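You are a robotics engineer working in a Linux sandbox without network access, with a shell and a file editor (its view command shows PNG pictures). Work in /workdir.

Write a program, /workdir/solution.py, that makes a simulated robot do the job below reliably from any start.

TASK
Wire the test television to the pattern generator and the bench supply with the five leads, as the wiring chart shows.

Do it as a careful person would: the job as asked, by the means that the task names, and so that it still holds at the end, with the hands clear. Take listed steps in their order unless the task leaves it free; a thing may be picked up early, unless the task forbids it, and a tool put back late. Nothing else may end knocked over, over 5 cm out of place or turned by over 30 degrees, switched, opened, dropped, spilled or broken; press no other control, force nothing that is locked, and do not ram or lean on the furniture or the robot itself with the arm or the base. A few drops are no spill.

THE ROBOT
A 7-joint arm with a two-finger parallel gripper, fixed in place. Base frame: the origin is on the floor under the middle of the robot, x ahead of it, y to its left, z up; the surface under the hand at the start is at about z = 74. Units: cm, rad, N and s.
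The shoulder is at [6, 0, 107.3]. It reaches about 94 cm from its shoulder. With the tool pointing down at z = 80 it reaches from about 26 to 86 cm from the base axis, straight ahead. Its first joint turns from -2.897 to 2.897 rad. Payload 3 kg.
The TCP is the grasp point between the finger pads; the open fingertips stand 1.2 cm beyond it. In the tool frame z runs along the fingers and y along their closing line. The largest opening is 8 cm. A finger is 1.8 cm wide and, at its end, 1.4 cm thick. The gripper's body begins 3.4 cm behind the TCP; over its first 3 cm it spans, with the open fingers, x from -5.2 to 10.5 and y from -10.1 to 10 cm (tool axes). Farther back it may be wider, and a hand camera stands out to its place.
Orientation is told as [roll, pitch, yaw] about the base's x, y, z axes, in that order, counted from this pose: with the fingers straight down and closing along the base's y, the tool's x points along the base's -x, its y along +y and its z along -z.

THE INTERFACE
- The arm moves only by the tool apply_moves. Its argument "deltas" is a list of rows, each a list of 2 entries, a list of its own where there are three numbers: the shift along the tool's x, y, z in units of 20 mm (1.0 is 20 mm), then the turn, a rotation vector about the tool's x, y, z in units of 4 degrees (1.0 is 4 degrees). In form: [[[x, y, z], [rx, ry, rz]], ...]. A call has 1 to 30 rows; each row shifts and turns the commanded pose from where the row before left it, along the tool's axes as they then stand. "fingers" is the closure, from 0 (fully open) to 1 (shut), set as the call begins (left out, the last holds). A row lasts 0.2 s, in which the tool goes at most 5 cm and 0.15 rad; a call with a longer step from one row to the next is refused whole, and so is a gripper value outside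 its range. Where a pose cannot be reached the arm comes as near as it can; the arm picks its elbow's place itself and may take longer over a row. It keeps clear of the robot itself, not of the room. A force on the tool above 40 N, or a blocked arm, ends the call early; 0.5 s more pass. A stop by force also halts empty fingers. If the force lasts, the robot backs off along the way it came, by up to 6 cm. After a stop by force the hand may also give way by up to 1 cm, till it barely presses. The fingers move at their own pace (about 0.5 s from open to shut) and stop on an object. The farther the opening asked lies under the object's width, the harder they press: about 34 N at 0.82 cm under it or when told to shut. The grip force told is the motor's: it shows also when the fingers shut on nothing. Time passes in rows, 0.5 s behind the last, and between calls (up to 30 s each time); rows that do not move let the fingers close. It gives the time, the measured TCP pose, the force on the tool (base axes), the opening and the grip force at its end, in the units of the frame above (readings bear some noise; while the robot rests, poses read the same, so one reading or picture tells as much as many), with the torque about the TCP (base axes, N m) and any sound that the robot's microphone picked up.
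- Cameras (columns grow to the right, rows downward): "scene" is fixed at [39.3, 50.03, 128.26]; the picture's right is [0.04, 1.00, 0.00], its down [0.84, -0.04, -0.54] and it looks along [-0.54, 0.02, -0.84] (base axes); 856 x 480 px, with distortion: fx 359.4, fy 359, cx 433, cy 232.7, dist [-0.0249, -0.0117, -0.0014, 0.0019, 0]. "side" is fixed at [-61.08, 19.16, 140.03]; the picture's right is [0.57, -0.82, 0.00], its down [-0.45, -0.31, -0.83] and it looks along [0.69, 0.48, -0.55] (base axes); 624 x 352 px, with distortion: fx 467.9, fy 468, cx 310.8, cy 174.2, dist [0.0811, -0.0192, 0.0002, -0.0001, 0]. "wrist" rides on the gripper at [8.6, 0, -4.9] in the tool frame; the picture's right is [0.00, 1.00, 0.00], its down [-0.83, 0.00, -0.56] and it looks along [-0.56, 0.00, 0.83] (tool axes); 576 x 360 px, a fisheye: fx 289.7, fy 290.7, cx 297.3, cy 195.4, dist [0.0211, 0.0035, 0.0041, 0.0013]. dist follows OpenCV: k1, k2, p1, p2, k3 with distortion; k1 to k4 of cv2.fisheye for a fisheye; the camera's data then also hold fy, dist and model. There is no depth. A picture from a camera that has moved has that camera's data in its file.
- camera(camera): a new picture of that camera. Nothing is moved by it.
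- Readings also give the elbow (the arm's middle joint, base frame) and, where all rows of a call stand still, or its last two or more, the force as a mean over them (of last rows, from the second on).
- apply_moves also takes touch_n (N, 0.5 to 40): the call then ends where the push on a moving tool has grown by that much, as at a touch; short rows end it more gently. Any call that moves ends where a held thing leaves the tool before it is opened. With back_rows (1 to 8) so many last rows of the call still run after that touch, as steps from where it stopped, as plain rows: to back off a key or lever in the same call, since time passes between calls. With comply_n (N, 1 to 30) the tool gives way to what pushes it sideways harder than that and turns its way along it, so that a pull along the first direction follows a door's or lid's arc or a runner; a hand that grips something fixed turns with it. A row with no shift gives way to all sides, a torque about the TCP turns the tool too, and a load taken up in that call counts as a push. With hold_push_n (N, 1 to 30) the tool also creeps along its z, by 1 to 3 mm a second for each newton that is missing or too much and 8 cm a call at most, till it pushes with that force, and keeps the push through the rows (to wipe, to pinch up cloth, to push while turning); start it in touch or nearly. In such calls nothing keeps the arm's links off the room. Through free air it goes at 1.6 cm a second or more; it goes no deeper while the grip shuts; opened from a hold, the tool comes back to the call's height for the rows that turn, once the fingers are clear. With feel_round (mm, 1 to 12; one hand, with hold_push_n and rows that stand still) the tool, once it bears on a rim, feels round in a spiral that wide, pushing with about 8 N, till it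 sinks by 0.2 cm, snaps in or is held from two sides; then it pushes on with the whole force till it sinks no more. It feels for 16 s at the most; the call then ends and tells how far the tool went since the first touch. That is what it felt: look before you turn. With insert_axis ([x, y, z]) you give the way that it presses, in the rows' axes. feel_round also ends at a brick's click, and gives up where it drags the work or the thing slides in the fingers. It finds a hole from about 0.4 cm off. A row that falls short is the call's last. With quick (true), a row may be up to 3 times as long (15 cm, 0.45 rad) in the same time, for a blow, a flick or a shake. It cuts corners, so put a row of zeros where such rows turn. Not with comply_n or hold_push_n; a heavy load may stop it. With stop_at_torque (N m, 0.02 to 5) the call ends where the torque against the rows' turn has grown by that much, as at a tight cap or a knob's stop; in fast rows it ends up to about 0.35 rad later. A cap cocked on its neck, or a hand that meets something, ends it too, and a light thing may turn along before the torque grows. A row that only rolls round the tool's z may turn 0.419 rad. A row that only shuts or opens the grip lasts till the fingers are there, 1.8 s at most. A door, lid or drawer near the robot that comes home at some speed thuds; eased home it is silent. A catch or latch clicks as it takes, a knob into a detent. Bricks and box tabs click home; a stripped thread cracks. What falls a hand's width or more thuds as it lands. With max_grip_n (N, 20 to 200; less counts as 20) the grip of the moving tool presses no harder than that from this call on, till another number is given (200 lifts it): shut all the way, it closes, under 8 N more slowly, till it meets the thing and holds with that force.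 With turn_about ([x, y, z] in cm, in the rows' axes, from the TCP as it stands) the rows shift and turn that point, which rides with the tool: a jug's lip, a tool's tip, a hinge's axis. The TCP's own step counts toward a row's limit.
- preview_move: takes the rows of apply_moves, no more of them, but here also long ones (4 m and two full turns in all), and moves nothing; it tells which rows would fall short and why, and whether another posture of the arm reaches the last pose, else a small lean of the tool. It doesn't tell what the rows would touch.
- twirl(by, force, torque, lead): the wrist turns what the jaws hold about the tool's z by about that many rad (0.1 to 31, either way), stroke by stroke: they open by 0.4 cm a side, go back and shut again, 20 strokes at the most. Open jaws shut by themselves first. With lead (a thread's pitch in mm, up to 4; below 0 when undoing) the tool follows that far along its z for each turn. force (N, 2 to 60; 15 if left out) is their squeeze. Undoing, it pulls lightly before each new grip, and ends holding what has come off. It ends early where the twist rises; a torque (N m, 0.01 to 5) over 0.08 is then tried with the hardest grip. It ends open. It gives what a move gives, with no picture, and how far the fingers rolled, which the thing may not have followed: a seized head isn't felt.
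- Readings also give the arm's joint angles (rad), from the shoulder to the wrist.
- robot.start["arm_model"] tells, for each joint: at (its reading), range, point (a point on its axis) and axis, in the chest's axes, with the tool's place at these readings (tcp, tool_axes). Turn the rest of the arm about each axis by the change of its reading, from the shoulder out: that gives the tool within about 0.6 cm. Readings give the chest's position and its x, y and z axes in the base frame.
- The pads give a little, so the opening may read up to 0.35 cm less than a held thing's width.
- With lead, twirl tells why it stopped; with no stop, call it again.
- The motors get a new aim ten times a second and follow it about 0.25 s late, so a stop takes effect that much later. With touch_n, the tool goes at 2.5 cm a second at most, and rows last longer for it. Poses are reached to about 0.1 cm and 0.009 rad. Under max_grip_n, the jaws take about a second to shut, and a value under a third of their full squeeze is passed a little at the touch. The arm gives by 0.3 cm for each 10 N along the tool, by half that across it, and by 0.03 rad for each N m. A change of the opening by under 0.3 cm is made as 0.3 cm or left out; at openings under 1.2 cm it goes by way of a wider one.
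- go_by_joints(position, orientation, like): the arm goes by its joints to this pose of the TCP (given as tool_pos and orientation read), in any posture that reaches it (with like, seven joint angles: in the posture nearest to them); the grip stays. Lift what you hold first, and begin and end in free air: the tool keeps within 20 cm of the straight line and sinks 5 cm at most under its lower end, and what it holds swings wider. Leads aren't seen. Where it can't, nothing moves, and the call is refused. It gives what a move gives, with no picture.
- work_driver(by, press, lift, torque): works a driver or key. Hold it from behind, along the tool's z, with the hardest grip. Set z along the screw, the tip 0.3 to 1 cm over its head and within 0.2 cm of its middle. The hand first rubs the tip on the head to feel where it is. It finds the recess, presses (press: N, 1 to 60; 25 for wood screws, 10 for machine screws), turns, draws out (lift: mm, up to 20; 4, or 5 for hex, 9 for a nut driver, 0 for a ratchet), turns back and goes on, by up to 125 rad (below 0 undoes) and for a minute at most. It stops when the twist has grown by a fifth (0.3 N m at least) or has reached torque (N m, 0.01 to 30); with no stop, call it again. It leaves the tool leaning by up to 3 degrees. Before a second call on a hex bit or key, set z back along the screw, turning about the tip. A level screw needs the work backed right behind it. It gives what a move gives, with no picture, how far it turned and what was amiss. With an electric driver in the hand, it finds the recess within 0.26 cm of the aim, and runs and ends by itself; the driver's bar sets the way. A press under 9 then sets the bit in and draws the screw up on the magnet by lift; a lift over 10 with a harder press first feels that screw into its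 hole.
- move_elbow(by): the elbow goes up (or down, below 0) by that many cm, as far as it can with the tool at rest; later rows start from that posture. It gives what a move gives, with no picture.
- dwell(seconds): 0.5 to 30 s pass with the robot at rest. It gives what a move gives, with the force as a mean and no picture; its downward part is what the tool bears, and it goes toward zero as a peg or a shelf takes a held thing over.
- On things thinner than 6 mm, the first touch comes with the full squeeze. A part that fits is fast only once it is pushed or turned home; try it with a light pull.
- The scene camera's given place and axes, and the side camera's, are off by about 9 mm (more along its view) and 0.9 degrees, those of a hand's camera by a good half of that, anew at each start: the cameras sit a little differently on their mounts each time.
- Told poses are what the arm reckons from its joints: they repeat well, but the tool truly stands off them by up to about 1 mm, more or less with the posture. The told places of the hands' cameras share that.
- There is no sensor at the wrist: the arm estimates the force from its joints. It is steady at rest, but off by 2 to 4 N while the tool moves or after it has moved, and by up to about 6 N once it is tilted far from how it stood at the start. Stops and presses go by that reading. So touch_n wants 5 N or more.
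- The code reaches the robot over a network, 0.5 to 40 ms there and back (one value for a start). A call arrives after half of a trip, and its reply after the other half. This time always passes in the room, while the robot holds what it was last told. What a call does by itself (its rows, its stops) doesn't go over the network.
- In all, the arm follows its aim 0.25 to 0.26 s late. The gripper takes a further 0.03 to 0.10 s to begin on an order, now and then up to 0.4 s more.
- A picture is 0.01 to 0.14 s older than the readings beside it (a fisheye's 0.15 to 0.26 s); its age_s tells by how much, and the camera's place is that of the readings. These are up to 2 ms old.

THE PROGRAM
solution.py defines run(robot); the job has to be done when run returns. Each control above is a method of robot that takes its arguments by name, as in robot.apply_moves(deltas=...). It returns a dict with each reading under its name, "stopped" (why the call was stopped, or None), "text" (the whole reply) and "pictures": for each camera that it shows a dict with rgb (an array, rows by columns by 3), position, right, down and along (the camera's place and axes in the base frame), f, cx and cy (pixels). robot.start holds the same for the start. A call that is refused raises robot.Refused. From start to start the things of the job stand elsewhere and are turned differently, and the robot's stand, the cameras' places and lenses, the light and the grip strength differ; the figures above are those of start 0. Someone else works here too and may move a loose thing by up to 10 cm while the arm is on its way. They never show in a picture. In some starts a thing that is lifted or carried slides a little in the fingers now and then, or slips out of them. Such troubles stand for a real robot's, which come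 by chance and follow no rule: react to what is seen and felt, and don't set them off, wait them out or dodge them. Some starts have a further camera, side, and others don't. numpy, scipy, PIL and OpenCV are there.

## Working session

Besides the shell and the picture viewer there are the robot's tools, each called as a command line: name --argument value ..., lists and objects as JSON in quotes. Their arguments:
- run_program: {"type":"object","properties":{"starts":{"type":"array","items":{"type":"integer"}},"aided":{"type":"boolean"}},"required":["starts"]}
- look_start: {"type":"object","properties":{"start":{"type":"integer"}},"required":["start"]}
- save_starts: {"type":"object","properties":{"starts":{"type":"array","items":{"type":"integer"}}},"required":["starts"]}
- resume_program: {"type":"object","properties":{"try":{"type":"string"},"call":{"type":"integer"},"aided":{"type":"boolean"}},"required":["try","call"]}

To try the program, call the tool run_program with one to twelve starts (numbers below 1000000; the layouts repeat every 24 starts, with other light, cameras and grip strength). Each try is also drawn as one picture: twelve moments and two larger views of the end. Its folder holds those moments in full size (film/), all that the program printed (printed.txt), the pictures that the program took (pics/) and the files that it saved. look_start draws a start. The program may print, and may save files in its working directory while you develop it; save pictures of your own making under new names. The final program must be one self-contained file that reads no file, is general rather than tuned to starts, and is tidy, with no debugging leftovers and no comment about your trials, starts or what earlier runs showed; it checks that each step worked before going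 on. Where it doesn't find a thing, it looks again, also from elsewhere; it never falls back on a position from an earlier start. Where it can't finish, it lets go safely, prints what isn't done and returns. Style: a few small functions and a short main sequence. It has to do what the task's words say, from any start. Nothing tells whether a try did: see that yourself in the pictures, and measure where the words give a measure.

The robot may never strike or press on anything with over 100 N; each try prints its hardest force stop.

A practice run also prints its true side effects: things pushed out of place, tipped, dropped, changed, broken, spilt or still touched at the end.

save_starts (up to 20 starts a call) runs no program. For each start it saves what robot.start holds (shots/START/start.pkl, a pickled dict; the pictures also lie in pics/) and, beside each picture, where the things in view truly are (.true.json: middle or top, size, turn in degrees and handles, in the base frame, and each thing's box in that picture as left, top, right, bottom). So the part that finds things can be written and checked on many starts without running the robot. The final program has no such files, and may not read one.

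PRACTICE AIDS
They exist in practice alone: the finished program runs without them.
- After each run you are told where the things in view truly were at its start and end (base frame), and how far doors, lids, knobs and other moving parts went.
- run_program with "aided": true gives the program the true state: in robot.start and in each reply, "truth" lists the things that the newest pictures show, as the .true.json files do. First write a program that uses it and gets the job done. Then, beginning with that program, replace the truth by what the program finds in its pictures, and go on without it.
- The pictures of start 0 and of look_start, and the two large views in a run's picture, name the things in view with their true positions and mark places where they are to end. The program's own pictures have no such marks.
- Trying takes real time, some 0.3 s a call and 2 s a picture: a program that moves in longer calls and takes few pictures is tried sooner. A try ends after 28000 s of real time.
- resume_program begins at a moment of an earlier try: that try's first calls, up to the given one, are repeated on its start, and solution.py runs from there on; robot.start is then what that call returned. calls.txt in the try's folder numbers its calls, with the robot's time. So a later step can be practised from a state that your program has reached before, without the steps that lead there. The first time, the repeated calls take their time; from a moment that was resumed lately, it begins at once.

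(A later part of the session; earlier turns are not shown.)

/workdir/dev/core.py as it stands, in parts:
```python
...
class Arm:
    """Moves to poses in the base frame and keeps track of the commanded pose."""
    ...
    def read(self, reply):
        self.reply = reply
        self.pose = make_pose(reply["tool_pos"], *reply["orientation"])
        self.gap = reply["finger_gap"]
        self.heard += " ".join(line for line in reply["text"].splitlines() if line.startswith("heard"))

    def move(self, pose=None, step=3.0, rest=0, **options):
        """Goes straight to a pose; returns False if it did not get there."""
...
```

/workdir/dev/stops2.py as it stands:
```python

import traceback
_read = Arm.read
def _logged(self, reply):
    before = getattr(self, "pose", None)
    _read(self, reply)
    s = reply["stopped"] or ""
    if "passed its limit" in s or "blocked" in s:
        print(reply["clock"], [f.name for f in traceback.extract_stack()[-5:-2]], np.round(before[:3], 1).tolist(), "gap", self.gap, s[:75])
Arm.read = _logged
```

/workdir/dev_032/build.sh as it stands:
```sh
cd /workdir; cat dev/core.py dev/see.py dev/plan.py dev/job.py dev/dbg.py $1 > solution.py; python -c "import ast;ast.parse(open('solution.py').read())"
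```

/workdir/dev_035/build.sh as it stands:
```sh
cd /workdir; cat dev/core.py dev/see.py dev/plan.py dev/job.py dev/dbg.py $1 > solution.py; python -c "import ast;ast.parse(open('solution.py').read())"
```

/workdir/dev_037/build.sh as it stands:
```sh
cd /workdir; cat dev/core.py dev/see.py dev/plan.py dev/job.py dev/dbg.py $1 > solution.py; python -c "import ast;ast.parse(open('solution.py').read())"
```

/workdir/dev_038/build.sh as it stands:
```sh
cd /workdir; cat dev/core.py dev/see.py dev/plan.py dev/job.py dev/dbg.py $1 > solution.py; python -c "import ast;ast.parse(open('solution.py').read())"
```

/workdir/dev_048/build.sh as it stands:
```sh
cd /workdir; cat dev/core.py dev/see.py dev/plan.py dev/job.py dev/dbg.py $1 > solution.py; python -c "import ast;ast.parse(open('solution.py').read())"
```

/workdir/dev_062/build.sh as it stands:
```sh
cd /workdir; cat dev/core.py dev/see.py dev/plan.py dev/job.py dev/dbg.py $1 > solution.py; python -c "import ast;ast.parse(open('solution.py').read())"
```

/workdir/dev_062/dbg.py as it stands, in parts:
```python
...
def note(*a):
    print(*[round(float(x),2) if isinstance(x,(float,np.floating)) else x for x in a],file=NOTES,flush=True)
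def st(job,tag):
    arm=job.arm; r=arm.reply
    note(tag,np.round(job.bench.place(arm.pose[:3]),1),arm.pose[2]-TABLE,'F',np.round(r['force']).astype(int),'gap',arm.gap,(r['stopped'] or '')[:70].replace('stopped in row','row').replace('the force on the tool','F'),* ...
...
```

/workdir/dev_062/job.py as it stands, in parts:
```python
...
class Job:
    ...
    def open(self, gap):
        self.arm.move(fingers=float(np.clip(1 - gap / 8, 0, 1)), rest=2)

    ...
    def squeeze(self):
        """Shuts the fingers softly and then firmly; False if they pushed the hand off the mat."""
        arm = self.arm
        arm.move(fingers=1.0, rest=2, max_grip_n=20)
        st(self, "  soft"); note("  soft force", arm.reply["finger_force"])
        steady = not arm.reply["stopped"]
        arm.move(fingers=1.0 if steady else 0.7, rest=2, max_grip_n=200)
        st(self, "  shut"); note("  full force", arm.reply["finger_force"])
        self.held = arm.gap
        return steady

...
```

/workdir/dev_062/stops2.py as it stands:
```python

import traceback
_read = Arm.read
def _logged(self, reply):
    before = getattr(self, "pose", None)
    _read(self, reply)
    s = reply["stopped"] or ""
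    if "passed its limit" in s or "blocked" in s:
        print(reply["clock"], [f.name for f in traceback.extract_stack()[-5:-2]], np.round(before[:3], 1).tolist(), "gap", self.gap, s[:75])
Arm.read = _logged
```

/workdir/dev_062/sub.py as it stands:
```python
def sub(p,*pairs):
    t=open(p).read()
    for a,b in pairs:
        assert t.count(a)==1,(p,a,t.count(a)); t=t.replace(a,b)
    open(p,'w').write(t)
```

View /workdir/v/m.png

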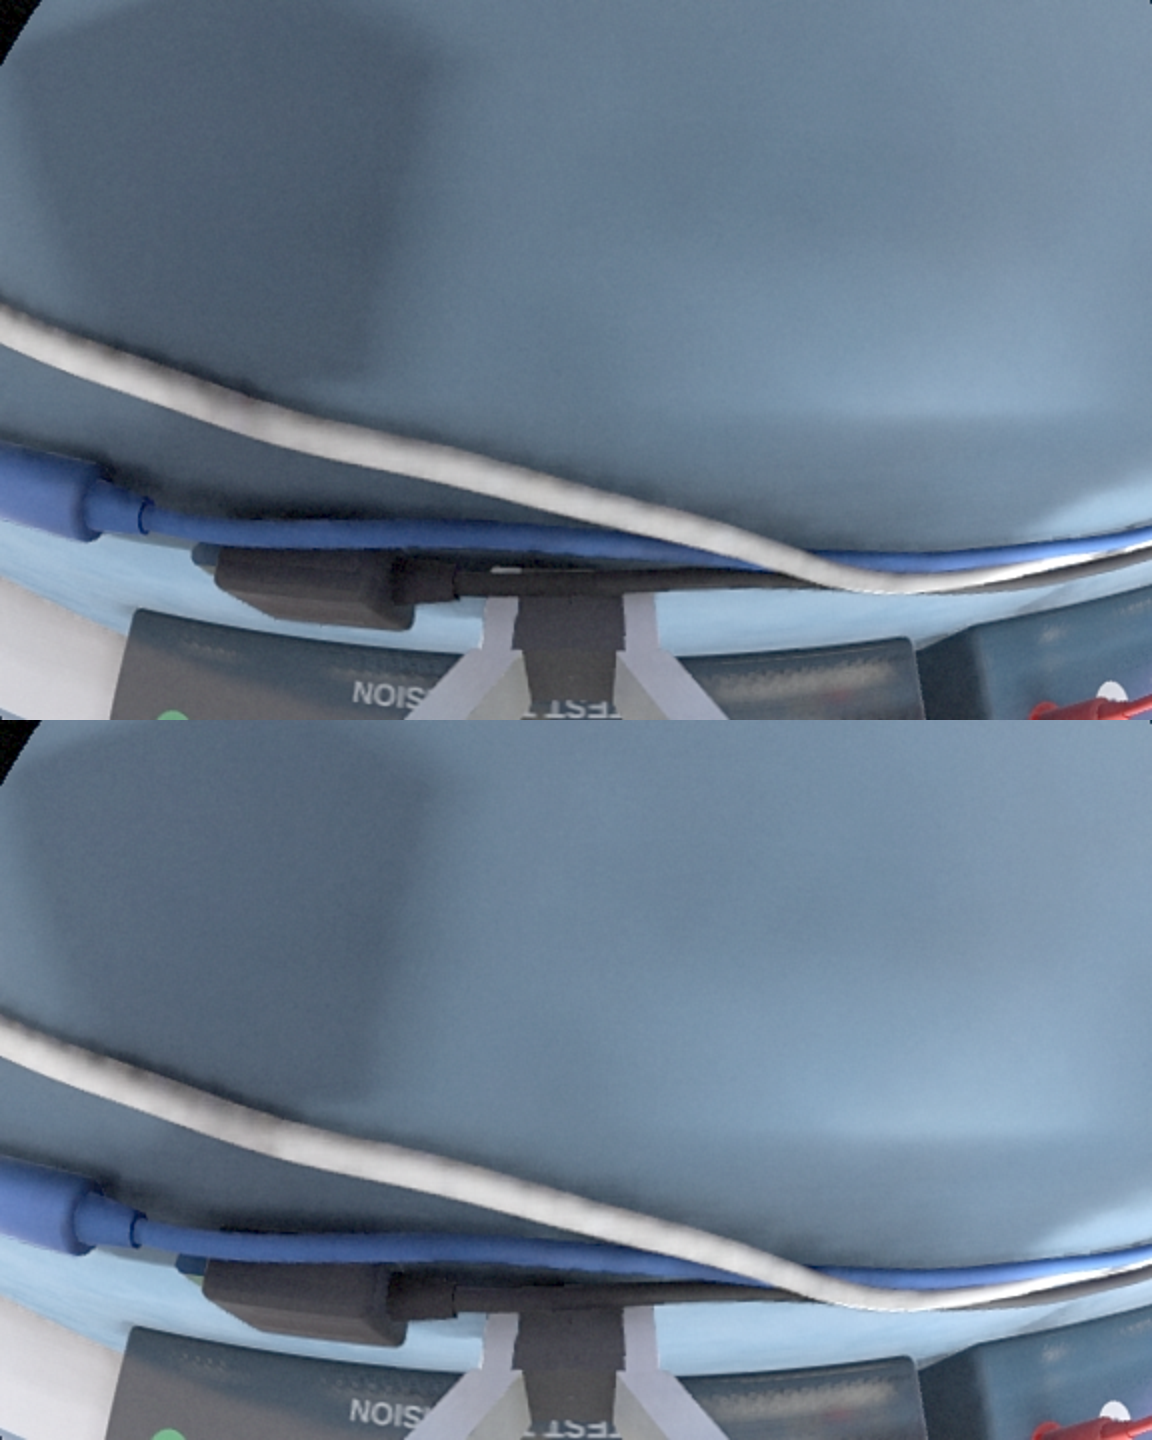

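```bash
cd /workdir && cat > dev/e15.py <<'E'

def main(robot):
    arm=Arm(robot)
    def show(tag): print(tag,arm.reply['clock'],arm.gap,arm.reply['finger_force'],arm.reply['stopped'])
    arm.move(fingers=1.0, rest=2, max_grip_n=20); arm.move(fingers=1.0, rest=2, max_grip_n=200)
    out=[]
    for k in range(110):
        arm.move(fingers=1-1.7/8, rest=1)
        arm.move(fingers=1.0, rest=2, max_grip_n=20); a=arm.reply['finger_force']; t=arm.reply['clock']
        arm.move(fingers=1.0, rest=2, max_grip_n=200); out.append((a,arm.reply['finger_force'],round(arm.reply['clock']-t,1)))
        if arm.reply['finger_force']<38:
            show('LOW'); arm.move(rest=3); show(' wait'); arm.move(fingers=1.0,rest=3); show(' again')
    print(out[:10])
E
sh dev/build.sh dev/e15.py
```

```text
(no output)
```

resume_program --try "057_start268" --call 257

```text
start 268: the program ran to its end; ended at 863 s after 332 calls; force stops 0; side effects: hk blue plug b is still touched; hk red lead is still touched; picture: runs/064_start268/film.png
truly, at the start (base frame, cm): blue power lead middle [11.2, 60.4, 74.3]; blue power plug middle [-14.3, 60.4, 74.7], turned 90.0 degrees; blue power plug middle [36.7, 60.8, 74.7], turned -90.0 degrees; black digital lead middle [6.7, 65.5, 74.3]; black digital plug middle [-18.1, 66.6, 74.6], turned 98.0 degrees; black digital plug middle [30.3, 69.2, 74.6], turned -61.0 degrees; yellow video lead middle [4.0, 51.0, 74.3]; yellow video plug middle [-20.9, 55.7, 74.6], turned 88.0 degrees; yellow video plug middle [29.3, 46.6, 74.6], turned -101.0 degrees; white audio lead middle [18.7, 60.2, 74.6]; white audio plug middle [-5.0, 63.9, 74.7], turned -126.0 degrees; white audio plug middle [43.3, 64.8, 74.6], turned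 97.0 degrees; red audio lead middle [5.9, 54.4, 74.4]; red audio plug middle [-19.4, 51.1, 74.6], turned 94.0 degrees; red audio plug middle [31.2, 56.7, 74.6], turned -84.0 degrees; white spacer middle [-28.1, 54.7, 74.6], turned 180.0 degrees
truly, at the end (base frame, cm): blue power lead middle [3.9, 59.7, 75.3]; blue power plug middle [-14.3, 71.7, 78.4], turned 1.0 degrees; blue power plug middle [28.8, 57.0, 74.6], turned -89.0 degrees; black digital lead middle [8.8, 62.1, 75.0]; black digital plug middle [-6.9, 71.6, 78.5], turned 0.0 degrees; black digital plug middle [33.0, 62.8, 74.6], turned -104.0 degrees; yellow video lead middle [13.7, 59.9, 76.1]; yellow video plug middle [0.5, 71.9, 78.5], turned 0.0 degrees; yellow video plug middle [27.5, 71.9, 78.5], turned 0.0 degrees; white audio lead middle [18.2, 57.7, 75.6]; white audio plug middle [4.2, 71.9, 78.5], turned 180.0 degrees; white audio plug middle [40.3, 49.8, 74.7], turned 51.0 degrees; red audio lead middle [12.8, 57.4, 75.7]; red audio plug middle [7.9, 71.9, 78.5], turned 0.0 degrees; red audio plug middle [34.5, 56.8, 74.7], turned -81.0 degrees
[(18.9, 44.1, 1.2), (17.9, 43.4, 1.2), (17.0, 43.7, 1.1), (18.2, 43.9, 1.1), (17.4, 43.7, 1.1), (17.9, 42.8, 1.1), (16.6, 43.5, 1.2), (17.2, 43.3, 1.2), (17.7, 43.3, 1.1), (17.5, 44.9, 1.1)]
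```

```bash
cd /workdir && for f in runs/062_*/notes.txt; do grep -E "soft force|full force" $f | awk '{printf "%s%s", $3, (NR%2?"/":" ")}'; echo; done; grep -n -B3 -A12 "full force 20.8" runs/062_start275/notes.txt | cut -c1-150 | head -30; grep -n -B12 "full force 19.6" runs/062_start255/notes.txt | cut -c1-150; sed -n 58,80p runs/062_start255/calls.txt
```

```text
18.3/35.1 20.3/35.0 18.3/35.7 20.1/35.4 17.9/34.8 17.9/34.6 20.2/34.6 18.1/35.0 18.5/35.2 17.4/34.9 20.9/34.1 18.3/34.6 17.9/35.1 20.8/34.6 

20.1/32.8 20.4/19.6 19.4/32.7 18.2/32.9 19.7/32.7 19.5/33.0 18.7/33.3 18.4/32.6 18.4/32.2 17.9/33.2 20.0/32.6 19.8/32.6 18.9/33.1 
16.9/42.4 17.5/42.0 17.2/41.2 17.3/42.9 17.2/43.2 16.9/42.8 17.2/43.1 16.6/41.2 16.2/43.6 16.9/43.4 17.6/42.9 16.7/42.1 17.4/42.7 17.4/41.4 
17.2/44.6 18.5/44.0 17.7/43.5 17.5/43.9 17.0/44.1 16.7/42.4 17.3/44.4 16.6/43.8 17.6/43.0 16.9/42.5 17.1/44.3 17.1/43.8 17.5/44.0 16.9/42.1 
18.4/34.2 21.1/33.4 18.1/34.1 20.3/20.8 19.6/33.7 17.5/33.7 19.7/33.8 18.5/33.9 20.3/33.1 18.2/33.7 19.8/33.1 20.2/34.1 19.6/33.8 19.4/33.7 
16.9/40.2 15.9/39.7 16.5/39.6 15.0/39.9 15.1/39.7 19.3/38.7 16.4/39.9 18.9/38.8 15.9/40.0 15.8/40.4 16.2/40.4 16.9/39.8 
16.6/42.9 17.6/43.7 16.7/43.0 20.8/41.7 16.9/43.3 16.3/43.0 17.9/43.1 21.3/42.0 16.9/41.8 17.6/43.2 17.4/43.3 
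98-  soft (-15.6+32j) 1.73 F [0 1 0] gap 1.16 
99-  soft force 20.3
100-  shut (-15.6+32j) 1.73 F [0 1 0] gap 1.16 
101:  full force 20.8
102-  carried (-12.2+8.8j) 8.53 F [0 1 0] gap 1.16 
103-  pre (-12.1+3.3j) 5.57 F [0 1 0] gap 1.16 
104-  feel (-12.2+1.8j) 5.51 F [ 0  1 -2] gap 1.19 row 5: it sank and bears again, or is held from two sides;  heard: snap
105-  short (0.07+0.04j)
106-  elbow [0.808, 0.637, -0.489, 1.154, 0.129, 1.763, -0.433] None [ 0.07 -0.    0.05  0.    0.    0.  ]
107-t 385.9 blu(29,18)0.99 bla(26,14)0.98 bla(-24,12)0.95 yel(-22,24)0.99 yel(27,22)0.99 whi(12,11)0.99 whi(-39,13)0.99 red(18,19)0.98 red(-31,28)0.99
108-  options plug-red18:0.4 lay_-whi-39:4.0 plug-yel27:7.6 plug-whi12:7.8 plug-bla-24:8.9 lay_-bla26:11.0 lay_-yel27:11.2 lay_-whi12:11.5
109-40 PLUG_IN red (18.4+19.4j) grip (-0.3+0j) 1.77 0.17 2.2
110-  close (-0.01+0.07j) -0.39 0.99
111-  down (18.1+19.6j) 1.8 F [0 1 0] gap 2.18 
112-  step 1.6 1.58 0.0 [-0.3, 1.2, 0.4] 
113-  soft (18.1+19.6j) 1.8 F [0 1 0] gap 1.19 
19-  target (17.7+21.9j) 22.37
20-  carried (17.6+21.9j) 8.57 F [1 2 1] gap 1.14 
21-  resync [ 0.01 -0.18  0.1 ]
22-t 91.0 blu(-31,14)0.99 blu(18,22)0.99 bla(17,5)0.98 bla(-34,6)0.98 yel(-28,23)0.99 yel(22,28)0.99 whi(18,10)0.99 whi(-33,10)0.99 red(15,17)0.99 red
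23-  options lay_-whi-33:4.0 lay_-blu-31:4.1 lay_-whi18:4.2 rake-bla17:6.3 rake-bla-34:7.1 plug-blu-31:25.2 plug-whi18:25.5 plug-red15:26.4
24-16 LAY_FREE white (-33.4+10.4j) grip (-0.3-0j) 1.62 0.17 2.2
25-  close (0.34+0.08j) -1.38 0.98
26-  down (-33.2+10.5j) 1.65 F [0 0 2] gap 2.19 
27-  step 1.6 1.59 0.1 [0.2, -0.3, 1.7] 
28-  soft (-33.2+10.5j) 1.64 F [0 0 2] gap 1.19 
29-  soft force 20.4
30-  shut (-33.2+10.5j) 1.65 F [0 0 2] gap 1.19 
31:  full force 19.6
58 83.2 s apply_moves
59 87.7 s apply_moves
60 87.7 s camera
61 91.0 s apply_moves
62 91.0 s camera
63 96.9 s apply_moves
64 98.2 s apply_moves
65 98.2 s camera
66 100.2 s apply_moves
67 102.1 s apply_moves
68 103.0 s apply_moves
69 104.3 s apply_moves
70 105.4 s apply_moves
71 106.5 s apply_moves
72 107.7 s apply_moves
73 109.9 s apply_moves
74 111.8 s apply_moves
75 113.5 s apply_moves
76 114.8 s apply_moves
77 116.3 s apply_moves
78 121.2 s apply_moves
79 121.2 s camera
80 124.6 s apply_moves
```

```bash
cd /workdir && python - <<'E'
exec(open('dev/sub.py').read())
sub('dev/job.py',("""        st(self, "  shut"); note("  full force", arm.reply["finger_force"])
        self.held = arm.gap
""","""        if steady and arm.reply["finger_force"] < 24:
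            note("  AGAIN", arm.reply["finger_force"])
            self.open(arm.gap + 0.4)
            steady = arm.move(fingers=1.0, rest=4)
        st(self, "  shut"); note("  full force", arm.reply["finger_force"])
        self.held = arm.gap
"""),
('''"""Shuts the fingers softly and then firmly; False if they pushed the hand off the mat."""''',
'''"""Shuts the fingers softly and then firmly, afresh if the grip stays weak; False if they pushed the hand away."""'''))
E
sh dev/build.sh dev/stops2.py
```

```text
(no output)
```

run_program --starts '[247,279,299,248,249,250,252,253,254,256,257,258]'

```text
start 247: the program ran to its end; ended at 694 s after 393 calls; force stops 0; side effects: none; picture: runs/065_start247/film.png
truly, at the start (base frame, cm): blue power lead middle [57.4, -7.6, 74.3]; blue power plug middle [57.1, 17.9, 74.6], turned 1.0 degrees; blue power plug middle [57.8, -33.0, 74.6], turned -179.0 degrees; black digital lead middle [68.8, -17.7, 74.3]; black digital plug middle [69.9, 7.7, 74.6], turned -3.0 degrees; black digital plug middle [67.7, -43.2, 74.6], turned 177.0 degrees; yellow video lead middle [50.0, -13.7, 74.3]; yellow video plug middle [51.8, 11.9, 74.6], turned -4.0 degrees; yellow video plug middle [48.2, -39.3, 74.6], turned 176.0 degrees; white audio lead middle [64.2, -18.2, 74.3]; white audio plug middle [64.3, 7.5, 74.6], turned 0.0 degrees; white audio plug middle [64.3, -43.9, 74.6], turned 180.0 degrees; red audio lead middle [56.3, -19.9, 74.5]; red audio plug middle [44.1, 1.3, 74.7], turned 57.0 degrees; red audio plug middle [59.9, -44.9, 74.6], turned -176.0 degrees; white spacer middle [54.7, 23.1, 74.6], turned 90.0 degrees
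truly, at the end (base frame, cm): blue power lead middle [61.1, -6.2, 75.9]; blue power plug middle [71.7, 9.3, 78.5], turned -90.0 degrees; blue power plug middle [71.7, -21.4, 78.5], turned -90.0 degrees; black digital lead middle [61.4, -14.2, 75.8]; black digital plug middle [71.6, 1.9, 78.6], turned -91.0 degrees; black digital plug middle [71.6, -28.8, 78.5], turned -90.0 degrees; yellow video lead middle [59.9, -18.5, 76.1]; yellow video plug middle [71.9, -5.5, 78.5], turned -90.0 degrees; yellow video plug middle [71.9, -32.5, 78.5], turned -91.0 degrees; white audio lead middle [66.5, -25.9, 76.9]; white audio plug middle [71.9, -9.2, 78.5], turned 91.0 degrees; white audio plug middle [71.9, -36.2, 78.5], turned 91.0 degrees; red audio lead middle [62.0, -23.8, 76.7]; red audio plug middle [71.9, -12.9, 78.5], turned -90.0 degrees; red audio plug middle [71.9, -39.9, 78.5], turned 90.0 degrees
steps 17

start 279: the program ran to its end; ended at 699 s after 439 calls; force stops 0; side effects: none; picture: runs/065_start279/film.png
truly, at the start (base frame, cm): blue power lead middle [58.4, -11.7, 74.3]; blue power plug middle [58.1, 13.8, 74.6], turned 1.0 degrees; blue power plug middle [59.0, -37.1, 74.6], turned -179.0 degrees; black digital lead middle [67.7, -17.6, 74.3]; black digital plug middle [68.1, 7.9, 74.6], turned -1.0 degrees; black digital plug middle [67.3, -43.0, 74.6], turned 179.0 degrees; yellow video lead middle [48.0, -12.1, 74.3]; yellow video plug middle [45.4, 13.5, 74.6], turned 6.0 degrees; yellow video plug middle [50.5, -37.6, 74.6], turned -174.0 degrees; white audio lead middle [63.4, -17.0, 74.3]; white audio plug middle [63.3, 8.7, 74.6], turned 0.0 degrees; white audio plug middle [63.7, -42.7, 74.6], turned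 -180.0 degrees; red audio lead middle [55.1, -20.0, 74.3]; red audio plug middle [56.6, 5.6, 74.6], turned -3.0 degrees; red audio plug middle [53.8, -45.7, 74.6], turned 177.0 degrees
truly, at the end (base frame, cm): blue power lead middle [61.8, -8.2, 76.4]; blue power plug middle [71.7, 9.3, 78.5], turned -90.0 degrees; blue power plug middle [71.7, -21.4, 78.5], turned -90.0 degrees; black digital lead middle [61.3, -13.9, 75.9]; black digital plug middle [71.6, 1.9, 78.5], turned -90.0 degrees; black digital plug middle [71.6, -28.8, 78.6], turned -90.0 degrees; yellow video lead middle [60.3, -20.6, 76.0]; yellow video plug middle [71.9, -5.5, 78.5], turned -90.0 degrees; yellow video plug middle [71.9, -32.5, 78.5], turned -90.0 degrees; white audio lead middle [60.3, -22.6, 75.8]; white audio plug middle [71.9, -9.2, 78.5], turned -90.0 degrees; white audio plug middle [71.9, -36.2, 78.5], turned -90.0 degrees; red audio lead middle [61.5, -22.9, 76.6]; red audio plug middle [71.9, -12.9, 78.5], turned -90.0 degrees; red audio plug middle [71.9, -39.9, 78.5], turned -90.0 degrees
steps 18

start 299: the program ran to its end; ended at 727 s after 421 calls; force stops 0; side effects: none; picture: runs/065_start299/film.png
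truly, at the start (base frame, cm): blue power lead middle [44.7, 45.0, 74.3]; blue power plug middle [27.0, 63.4, 74.6], turned 44.0 degrees; blue power plug middle [62.5, 26.9, 74.6], turned -136.0 degrees; black digital lead middle [52.2, 52.0, 74.3]; black digital plug middle [34.3, 70.1, 74.6], turned 45.0 degrees; black digital plug middle [70.1, 34.0, 74.6], turned -135.0 degrees; yellow video lead middle [35.5, 40.2, 74.3]; yellow video plug middle [19.7, 59.2, 74.6], turned 27.0 degrees; yellow video plug middle [54.0, 23.3, 74.6], turned -144.0 degrees; white audio lead middle [64.1, 44.0, 74.3]; white audio plug middle [45.1, 61.3, 74.6], turned 48.0 degrees; white audio plug middle [82.8, 26.4, 74.6], turned -135.0 degrees; red audio lead middle [40.7, 33.2, 74.4]; red audio plug middle [28.1, 55.4, 74.6], turned 27.0 degrees; red audio plug middle [57.1, 13.7, 74.6], turned -144.0 degrees; white spacer middle [18.8, 65.6, 74.6], turned 135.0 degrees
truly, at the end (base frame, cm): blue power lead middle [44.3, 49.1, 76.0]; blue power plug middle [40.5, 67.9, 78.5], turned -45.0 degrees; blue power plug middle [62.3, 46.2, 78.5], turned -45.0 degrees; black digital lead middle [50.8, 43.1, 76.4]; black digital plug middle [45.8, 62.6, 78.6], turned -45.0 degrees; black digital plug middle [67.5, 40.9, 78.5], turned -44.0 degrees; yellow video lead middle [52.1, 40.0, 75.9]; yellow video plug middle [51.2, 57.6, 78.5], turned -45.0 degrees; yellow video plug middle [70.3, 38.5, 78.5], turned -45.0 degrees; white audio lead middle [55.0, 37.6, 75.8]; white audio plug middle [53.8, 54.9, 78.5], turned -45.0 degrees; white audio plug middle [72.9, 35.8, 78.5], turned -45.0 degrees; red audio lead middle [56.6, 36.0, 76.3]; red audio plug middle [56.4, 52.3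, 78.5], turned -45.0 degrees; red audio plug middle [75.5, 33.2, 78.5], turned -45.0 degrees
steps 20

start 248: the program ran to its end; ended at 689 s after 410 calls; force stops 0; side effects: none; picture: runs/065_start248/film.png
truly, at the start (base frame, cm): blue power lead middle [59.5, -0.5, 74.3]; blue power plug middle [61.1, 24.9, 74.6], turned -3.0 degrees; blue power plug middle [58.1, -25.9, 74.6], turned 177.0 degrees; black digital lead middle [65.6, -7.2, 74.3]; black digital plug middle [64.1, 17.9, 74.6], turned -6.0 degrees; black digital plug middle [67.6, -32.4, 74.6], turned -175.0 degrees; yellow video lead middle [50.4, 5.5, 74.3]; yellow video plug middle [51.2, 31.1, 74.6], turned -2.0 degrees; yellow video plug middle [49.7, -20.2, 74.7], turned 178.0 degrees; white audio lead middle [65.8, 3.0, 74.4]; white audio plug middle [68.2, 28.0, 74.6], turned 5.0 degrees; white audio plug middle [64.7, -21.3, 74.6], turned -160.0 degrees; red audio lead middle [50.9, -4.3, 74.3]; red audio plug middle [55.0, 21.1, 74.6], turned -9.0 degrees; red audio plug middle [47.2, -29.7, 74.6], turned 172.0 degrees; white spacer middle [54.7, 33.1, 74.6], turned 90.0 degrees
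truly, at the end (base frame, cm): blue power lead middle [60.9, 3.9, 76.2]; blue power plug middle [71.7, 19.4, 78.5], turned -90.0 degrees; blue power plug middle [71.7, -11.4, 78.5], turned -90.0 degrees; black digital lead middle [62.8, -3.3, 75.7]; black digital plug middle [71.6, 11.9, 78.6], turned -90.0 degrees; black digital plug middle [71.6, -18.8, 78.5], turned -89.0 degrees; yellow video lead middle [60.8, -6.9, 76.1]; yellow video plug middle [71.9, 4.5, 78.5], turned -90.0 degrees; yellow video plug middle [71.9, -22.5, 78.5], turned -90.0 degrees; white audio lead middle [62.8, -10.3, 75.7]; white audio plug middle [71.9, 0.8, 78.5], turned -90.0 degrees; white audio plug middle [71.9, -26.2, 78.5], turned -90.0 degrees; red audio lead middle [63.2, -18.7, 76.7]; red audio plug middle [71.9, -2.9, 78.5], turned -90.0 degrees; red audio plug middle [71.9, -29.9, 78.5], turned -90.0 degrees
steps 17

start 249: the program ran to its end; ended at 1446 s after 912 calls; force stops 1, the hardest at 40 N; side effects: none; picture: runs/065_start249/film.png
truly, at the start (base frame, cm): blue power lead middle [59.9, -17.9, 74.3]; blue power plug middle [60.5, 7.5, 74.6], turned -1.0 degrees; blue power plug middle [59.6, -43.4, 74.6], turned 179.0 degrees; black digital lead middle [67.0, -15.3, 74.3]; black digital plug middle [64.9, 10.1, 74.6], turned 4.0 degrees; black digital plug middle [68.8, -40.7, 74.6], turned -176.0 degrees; yellow video lead middle [49.1, -7.7, 74.3]; yellow video plug middle [51.8, 17.9, 74.6], turned -6.0 degrees; yellow video plug middle [46.4, -33.2, 74.6], turned 174.0 degrees; white audio lead middle [65.6, -25.7, 74.3]; white audio plug middle [63.9, -0.1, 74.6], turned 5.0 degrees; white audio plug middle [67.9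, -51.3, 74.6], turned -176.0 degrees; red audio lead middle [53.6, -15.6, 74.3]; red audio plug middle [53.8, 10.1, 74.6], turned 0.0 degrees; red audio plug middle [53.7, -41.3, 74.6], turned 180.0 degrees
truly, at the end (base frame, cm): blue power lead middle [61.2, -6.7, 76.0]; blue power plug middle [71.7, 9.3, 78.5], turned -88.0 degrees; blue power plug middle [71.7, -21.4, 78.5], turned -90.0 degrees; black digital lead middle [61.8, -13.7, 76.0]; black digital plug middle [71.6, 2.0, 78.5], turned -92.0 degrees; black digital plug middle [71.6, -28.8, 78.6], turned -90.0 degrees; yellow video lead middle [61.1, -21.1, 76.1]; yellow video plug middle [71.9, -5.5, 78.5], turned -90.0 degrees; yellow video plug middle [71.9, -32.5, 78.5], turned -90.0 degrees; white audio lead middle [62.2, -21.8, 75.8]; white audio plug middle [71.9, -9.2, 78.5], turned 90.0 degrees; white audio plug middle [71.9, -36.2, 78.5], turned 92.0 degrees; red audio lead middle [60.3, -25.8, 76.0]; red audio plug middle [71.9, -12.9, 78.5], turned -90.0 degrees; red audio plug middle [71.9, -39.9, 78.5], turned -90.0 degrees
1407.5 ['plug_in', 'push_home', 'shift'] [70.7, -32.6, 79.6] gap 1.19 stopped in row 10: the force on the tool passed its limit at 40 N (the read
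steps 34

start 250: the program ran to its end; ended at 750 s after 432 calls; force stops 1, the hardest at 40 N; side effects: none; picture: runs/065_start250/film.png
truly, at the start (base frame, cm): blue power lead middle [54.9, 40.2, 74.3]; blue power plug middle [37.3, 58.6, 74.6], turned 44.0 degrees; blue power plug middle [72.7, 22.0, 74.6], turned -136.0 degrees; black digital lead middle [60.5, 45.7, 74.3]; black digital plug middle [42.7, 63.8, 74.6], turned 45.0 degrees; black digital plug middle [78.5, 27.6, 74.6], turned -135.0 degrees; yellow video lead middle [47.5, 35.4, 74.3]; yellow video plug middle [30.1, 54.3, 74.6], turned 42.0 degrees; yellow video plug middle [65.0, 16.5, 74.6], turned -137.0 degrees; white audio lead middle [67.5, 33.0, 74.3]; white audio plug middle [48.6, 50.4, 74.6], turned 48.0 degrees; white audio plug middle [86.7, 15.9, 74.6], turned -132.0 degrees; red audio lead middle [56.1, 31.5, 74.3]; red audio plug middle [41.5, 51.9, 74.6], turned 21.0 degrees; red audio plug middle [74.8, 14.1, 74.6], turned -131.0 degrees; white spacer middle [25.9, 58.5, 74.6], turned 135.0 degrees
truly, at the end (base frame, cm): blue power lead middle [52.8, 41.3, 76.3]; blue power plug middle [47.6, 60.8, 78.5], turned -44.0 degrees; blue power plug middle [69.3, 39.1, 78.5], turned -45.0 degrees; black digital lead middle [55.7, 37.7, 76.0]; black digital plug middle [52.9, 55.5, 78.5], turned -45.0 degrees; black digital plug middle [74.6, 33.8, 78.5], turned -45.0 degrees; yellow video lead middle [58.1, 34.8, 76.1]; yellow video plug middle [58.2, 50.5, 78.5], turned -45.0 degrees; yellow video plug middle [77.4, 31.4, 78.5], turned -45.0 degrees; white audio lead middle [62.8, 30.0, 75.8]; white audio plug middle [60.9, 47.9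, 78.5], turned -45.0 degrees; white audio plug middle [80.0, 28.8, 78.5], turned -45.0 degrees; red audio lead middle [63.6, 29.8, 76.3]; red audio plug middle [63.5, 45.3, 78.5], turned -45.0 degrees; red audio plug middle [82.6, 26.2, 78.5], turned -45.0 degrees
171.2 ['do_next_step', 'rake', 'shift'] [43.7, 58.6, 75.5] gap 0.0 stopped in row 2: the force on the tool passed its limit at 40 N (the readi
steps 19

start 252: the program ran to its end; ended at 1103 s after 671 calls; force stops 0; side effects: none; picture: runs/065_start252/film.png
truly, at the start (base frame, cm): blue power lead middle [58.6, -4.7, 74.3]; blue power plug middle [56.0, 20.6, 74.6], turned 6.0 degrees; blue power plug middle [61.5, -30.0, 74.6], turned -174.0 degrees; black digital lead middle [67.7, -2.7, 74.3]; black digital plug middle [66.9, 22.7, 74.6], turned 2.0 degrees; black digital plug middle [68.5, -28.2, 74.6], turned -178.0 degrees; yellow video lead middle [50.5, -1.2, 74.3]; yellow video plug middle [49.5, 24.3, 74.6], turned 14.0 degrees; yellow video plug middle [51.6, -26.7, 74.6], turned -169.0 degrees; white audio lead middle [65.6, -16.7, 74.3]; white audio plug middle [64.0, 8.9, 74.6], turned 4.0 degrees; white audio plug middle [67.4, -42.4, 74.6], turned -176.0 degrees; red audio lead middle [49.8, -3.6, 74.4]; red audio plug middle [46.1, 21.3, 74.6], turned -2.0 degrees; red audio plug middle [55.7, -28.4, 74.6], turned -170.0 degrees; white spacer middle [54.7, 28.1, 74.6], turned 90.0 degrees
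truly, at the end (base frame, cm): blue power lead middle [61.0, -0.9, 76.1]; blue power plug middle [71.7, 14.3, 78.6], turned -90.0 degrees; blue power plug middle [71.6, -16.4, 78.6], turned -90.0 degrees; black digital lead middle [61.0, -8.4, 75.7]; black digital plug middle [71.6, 6.9, 78.5], turned -89.0 degrees; black digital plug middle [71.6, -23.8, 78.5], turned -91.0 degrees; yellow video lead middle [61.7, -15.5, 76.3]; yellow video plug middle [71.9, -0.5, 78.5], turned -90.0 degrees; yellow video plug middle [71.9, -27.5, 78.6], turned -91.0 degrees; white audio lead middle [62.8, -20.6, 75.8]; white audio plug middle [71.9, -4.2, 78.5], turned 90.0 degrees; white audio plug middle [71.9, -31.2, 78.5], turned 90.0 degrees; red audio lead middle [61.0, -18.8, 76.4]; red audio plug middle [71.9, -7.9, 78.5], turned -90.0 degrees; red audio plug middle [71.9, -34.9, 78.5], turned -90.0 degrees
steps 29

start 253: the program ran to its end; ended at 838 s after 471 calls; force stops 0; side effects: none; picture: runs/065_start253/film.png
truly, at the start (base frame, cm): blue power lead middle [50.3, 41.7, 74.3]; blue power plug middle [31.9, 59.4, 74.6], turned 46.0 degrees; blue power plug middle [68.7, 24.2, 74.6], turned -134.0 degrees; black digital lead middle [52.9, 47.0, 74.3]; black digital plug middle [33.7, 63.7, 74.6], turned 49.0 degrees; black digital plug middle [72.1, 30.3, 74.6], turned -131.0 degrees; yellow video lead middle [37.3, 39.9, 74.3]; yellow video plug middle [17.4, 56.2, 74.6], turned 51.0 degrees; yellow video plug middle [57.0, 23.5, 74.6], turned -131.0 degrees; white audio lead middle [63.1, 45.0, 74.3]; white audio plug middle [44.5, 62.7, 74.6], turned 47.0 degrees; white audio plug middle [81.9, 27.4, 74.6], turned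 -133.0 degrees; red audio lead middle [45.4, 37.5, 74.3]; red audio plug middle [28.0, 56.4, 74.6], turned 43.0 degrees; red audio plug middle [63.0, 18.7, 74.6], turned -138.0 degrees; white spacer middle [18.8, 65.6, 74.6], turned 135.0 degrees
truly, at the end (base frame, cm): blue power lead middle [43.7, 49.6, 76.0]; blue power plug middle [40.5, 67.9, 78.5], turned -45.0 degrees; blue power plug middle [62.2, 46.2, 78.4], turned -46.0 degrees; black digital lead middle [51.3, 43.0, 76.5]; black digital plug middle [45.8, 62.6, 78.6], turned -45.0 degrees; black digital plug middle [67.5, 40.9, 78.5], turned -45.0 degrees; yellow video lead middle [51.9, 40.1, 75.9]; yellow video plug middle [51.2, 57.6, 78.5], turned -45.0 degrees; yellow video plug middle [70.3, 38.5, 78.5], turned -45.0 degrees; white audio lead middle [55.5, 36.9, 75.8]; white audio plug middle [53.8, 54.9, 78.5], turned -45.0 degrees; white audio plug middle [72.9, 35.8, 78.5], turned -45.0 degrees; red audio lead middle [56.9, 35.5, 76.2]; red audio plug middle [56.4, 52.3, 78.5], turned -45.0 degrees; red audio plug middle [75.5, 33.2, 78.5], turned -45.0 degrees
steps 22

start 254: the program ran to its end; ended at 716 s after 416 calls; force stops 0; side effects: none; picture: runs/065_start254/film.png
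truly, at the start (base frame, cm): blue power lead middle [60.5, -7.4, 74.3]; blue power plug middle [59.5, 18.0, 74.6], turned 3.0 degrees; blue power plug middle [61.8, -32.9, 74.6], turned -177.0 degrees; black digital lead middle [67.5, -8.8, 74.3]; black digital plug middle [66.7, 16.6, 74.6], turned 2.0 degrees; black digital plug middle [68.2, -34.3, 74.6], turned -178.0 degrees; yellow video lead middle [52.0, -3.7, 74.3]; yellow video plug middle [50.1, 21.9, 74.6], turned 4.0 degrees; yellow video plug middle [53.8, -29.4, 74.6], turned -176.0 degrees; white audio lead middle [64.2, -18.2, 74.3]; white audio plug middle [64.3, 7.5, 74.6], turned 0.0 degrees; white audio plug middle [64.3, -43.9, 74.6], turned 180.0 degrees; red audio lead middle [51.1, -13.0, 74.3]; red audio plug middle [48.8, 12.6, 74.6], turned 5.0 degrees; red audio plug middle [53.6, -38.5, 74.6], turned -175.0 degrees; white spacer middle [54.7, 23.1, 74.6], turned 90.0 degrees
truly, at the end (base frame, cm): blue power lead middle [61.0, -6.3, 76.1]; blue power plug middle [71.7, 9.3, 78.5], turned -90.0 degrees; blue power plug middle [71.7, -21.4, 78.5], turned -90.0 degrees; black digital lead middle [61.2, -13.9, 76.0]; black digital plug middle [71.6, 1.9, 78.5], turned -90.0 degrees; black digital plug middle [71.6, -28.8, 78.5], turned -90.0 degrees; yellow video lead middle [60.3, -18.1, 76.1]; yellow video plug middle [71.9, -5.5, 78.5], turned -90.0 degrees; yellow video plug middle [71.9, -32.5, 78.5], turned -90.0 degrees; white audio lead middle [61.0, -20.1, 76.0]; white audio plug middle [71.9, -9.2, 78.5], turned -90.0 degrees; white audio plug middle [71.9, -36.2, 78.5], turned -90.0 degrees; red audio lead middle [60.2, -25.6, 76.1]; red audio plug middle [71.9,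 -12.9, 78.5], turned -90.0 degrees; red audio plug middle [71.9, -39.9, 78.5], turned -90.0 degrees
steps 19

start 256: the program ran to its end; ended at 665 s after 396 calls; force stops 0; side effects: none; picture: runs/065_start256/film.png
truly, at the start (base frame, cm): blue power lead middle [59.9, -8.6, 74.3]; blue power plug middle [59.7, 16.9, 74.6], turned 1.0 degrees; blue power plug middle [60.4, -34.0, 74.6], turned -179.0 degrees; black digital lead middle [66.5, -4.9, 74.3]; black digital plug middle [66.2, 20.5, 74.6], turned 1.0 degrees; black digital plug middle [66.9, -30.4, 74.6], turned -179.0 degrees; yellow video lead middle [48.3, -5.8, 74.3]; yellow video plug middle [47.4, 19.8, 74.6], turned 2.0 degrees; yellow video plug middle [49.2, -31.5, 74.6], turned -178.0 degrees; white audio lead middle [70.4, -20.8, 74.3]; white audio plug middle [70.0, 4.9, 74.6], turned 1.0 degrees; white audio plug middle [71.1, -46.5, 74.6], turned -179.0 degrees; red audio lead middle [54.7, -11.9, 74.3]; red audio plug middle [54.0, 13.8, 74.6], turned 2.0 degrees; red audio plug middle [55.6, -37.5, 74.6], turned -178.0 degrees
truly, at the end (base frame, cm): blue power lead middle [61.0, -1.8, 76.1]; blue power plug middle [71.7, 14.4, 78.5], turned -90.0 degrees; blue power plug middle [71.7, -16.4, 78.5], turned -90.0 degrees; black digital lead middle [60.8, -8.5, 75.9]; black digital plug middle [71.6, 6.9, 78.5], turned -90.0 degrees; black digital plug middle [71.7, -23.8, 78.5], turned -90.0 degrees; yellow video lead middle [60.0, -15.1, 76.1]; yellow video plug middle [71.9, -0.5, 78.5], turned -90.0 degrees; yellow video plug middle [71.9, -27.5, 78.5], turned -90.0 degrees; white audio lead middle [61.3, -16.9, 76.0]; white audio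 plug middle [71.9, -4.2, 78.5], turned 90.0 degrees; white audio plug middle [71.9, -31.2, 78.5], turned 91.0 degrees; red audio lead middle [60.2, -20.7, 76.2]; red audio plug middle [71.9, -7.9, 78.5], turned -90.0 degrees; red audio plug middle [71.9, -34.9, 78.5], turned -90.0 degrees
steps 17

start 257: the program ran to its end; ended at 739 s after 427 calls; force stops 0; side effects: none; picture: runs/065_start257/film.png
truly, at the start (base frame, cm): blue power lead middle [60.6, -7.9, 74.3]; blue power plug middle [60.3, 17.5, 74.6], turned 1.0 degrees; blue power plug middle [61.1, -33.4, 74.6], turned -179.0 degrees; black digital lead middle [68.3, -14.1, 74.3]; black digital plug middle [69.0, 11.3, 74.6], turned -1.0 degrees; black digital plug middle [67.6, -39.5, 74.6], turned 179.0 degrees; yellow video lead middle [50.9, -13.7, 74.3]; yellow video plug middle [52.8, 11.9, 74.6], turned -4.0 degrees; yellow video plug middle [49.0, -39.3, 74.6], turned 176.0 degrees; white audio lead middle [70.1, -24.6, 74.3]; white audio plug middle [69.9, 1.1, 74.6], turned 2.0 degrees; white audio plug middle [70.5, -50.3, 74.6], turned -179.0 degrees; red audio lead middle [56.1, -18.1, 74.3]; red audio plug middle [57.3, 7.6, 74.6], turned -2.0 degrees; red audio plug middle [55.2, -43.7, 74.6], turned 178.0 degrees; white spacer middle [54.7, 23.1, 74.6], turned 90.0 degrees
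truly, at the end (base frame, cm): blue power lead middle [61.9, -7.5, 76.4]; blue power plug middle [71.7, 9.4, 78.5], turned -90.0 degrees; blue power plug middle [71.7, -21.4, 78.5], turned -90.0 degrees; black digital lead middle [61.4, -14.7, 75.8]; black digital plug middle [71.6, 1.9, 78.5], turned -90.0 degrees; black digital plug middle [71.7, -28.8, 78.5], turned -90.0 degrees; yellow video lead middle [60.2, -19.2, 75.9]; yellow video plug middle [71.9, -5.5, 78.5], turned -90.0 degrees; yellow video plug middle [71.9, -32.5, 78.5], turned -90.0 degrees; white audio lead middle [61.4, -21.6, 75.9]; white audio plug middle [71.9, -9.2, 78.5], turned 90.0 degrees; white audio plug middle [71.9, -36.2, 78.5], turned 91.0 degrees; red audio lead middle [61.0, -23.7, 76.1]; red audio plug middle [71.9, -12.9, 78.5], turned -90.0 degrees; red audio plug middle [71.9, -39.9, 78.5], turned -90.0 degrees
steps 19

start 258: the program ran to its end; ended at 680 s after 415 calls; force stops 0; side effects: none; picture: runs/065_start258/film.png
truly, at the start (base frame, cm): blue power lead middle [61.1, -16.0, 74.3]; blue power plug middle [61.8, 9.4, 74.6], turned -1.0 degrees; blue power plug middle [60.6, -41.5, 74.6], turned 179.0 degrees; black digital lead middle [67.0, -12.9, 74.3]; black digital plug middle [66.8, 12.6, 74.6], turned 1.0 degrees; black digital plug middle [67.3, -38.3, 74.6], turned -179.0 degrees; yellow video lead middle [51.1, -15.6, 74.3]; yellow video plug middle [50.9, 9.8, 74.7], turned 0.0 degrees; yellow video plug middle [48.8, -40.7, 74.7], turned -173.0 degrees; white audio lead middle [64.2, -23.2, 74.3]; white audio plug middle [64.3, 2.5, 74.6], turned 0.0 degrees; white audio plug middle [64.3, -48.9, 74.6], turned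 180.0 degrees; red audio lead middle [50.2, -20.2, 74.4]; red audio plug middle [42.4, 4.2, 74.6], turned 15.0 degrees; red audio plug middle [56.2, -44.9, 74.6], turned -171.0 degrees; white spacer middle [54.7, 18.1, 74.6], turned 90.0 degrees
truly, at the end (base frame, cm): blue power lead middle [61.1, -11.5, 76.1]; blue power plug middle [71.6, 4.4, 78.6], turned -90.0 degrees; blue power plug middle [71.7, -26.4, 78.5], turned -90.0 degrees; black digital lead middle [61.0, -18.5, 76.0]; black digital plug middle [71.6, -3.1, 78.5], turned -90.0 degrees; black digital plug middle [71.6, -33.8, 78.6], turned -90.0 degrees; yellow video lead middle [60.0, -23.7, 76.1]; yellow video plug middle [71.9, -10.5, 78.5], turned -90.0 degrees; yellow video plug middle [71.9, -37.5, 78.5], turned -90.0 degrees; white audio lead middle [60.6, -26.3, 75.8]; white audio plug middle [71.9, -14.2, 78.5], turned -90.0 degrees; white audio plug middle [71.9, -41.2, 78.5], turned -90.0 degrees; red audio lead middle [60.2, -30.3, 76.0]; red audio plug middle [71.9, -17.9, 78.5], turned -90.0 degrees; red audio plug middle [71.9, -44.9, 78.5], turned -89.0 degrees
steps 18
```

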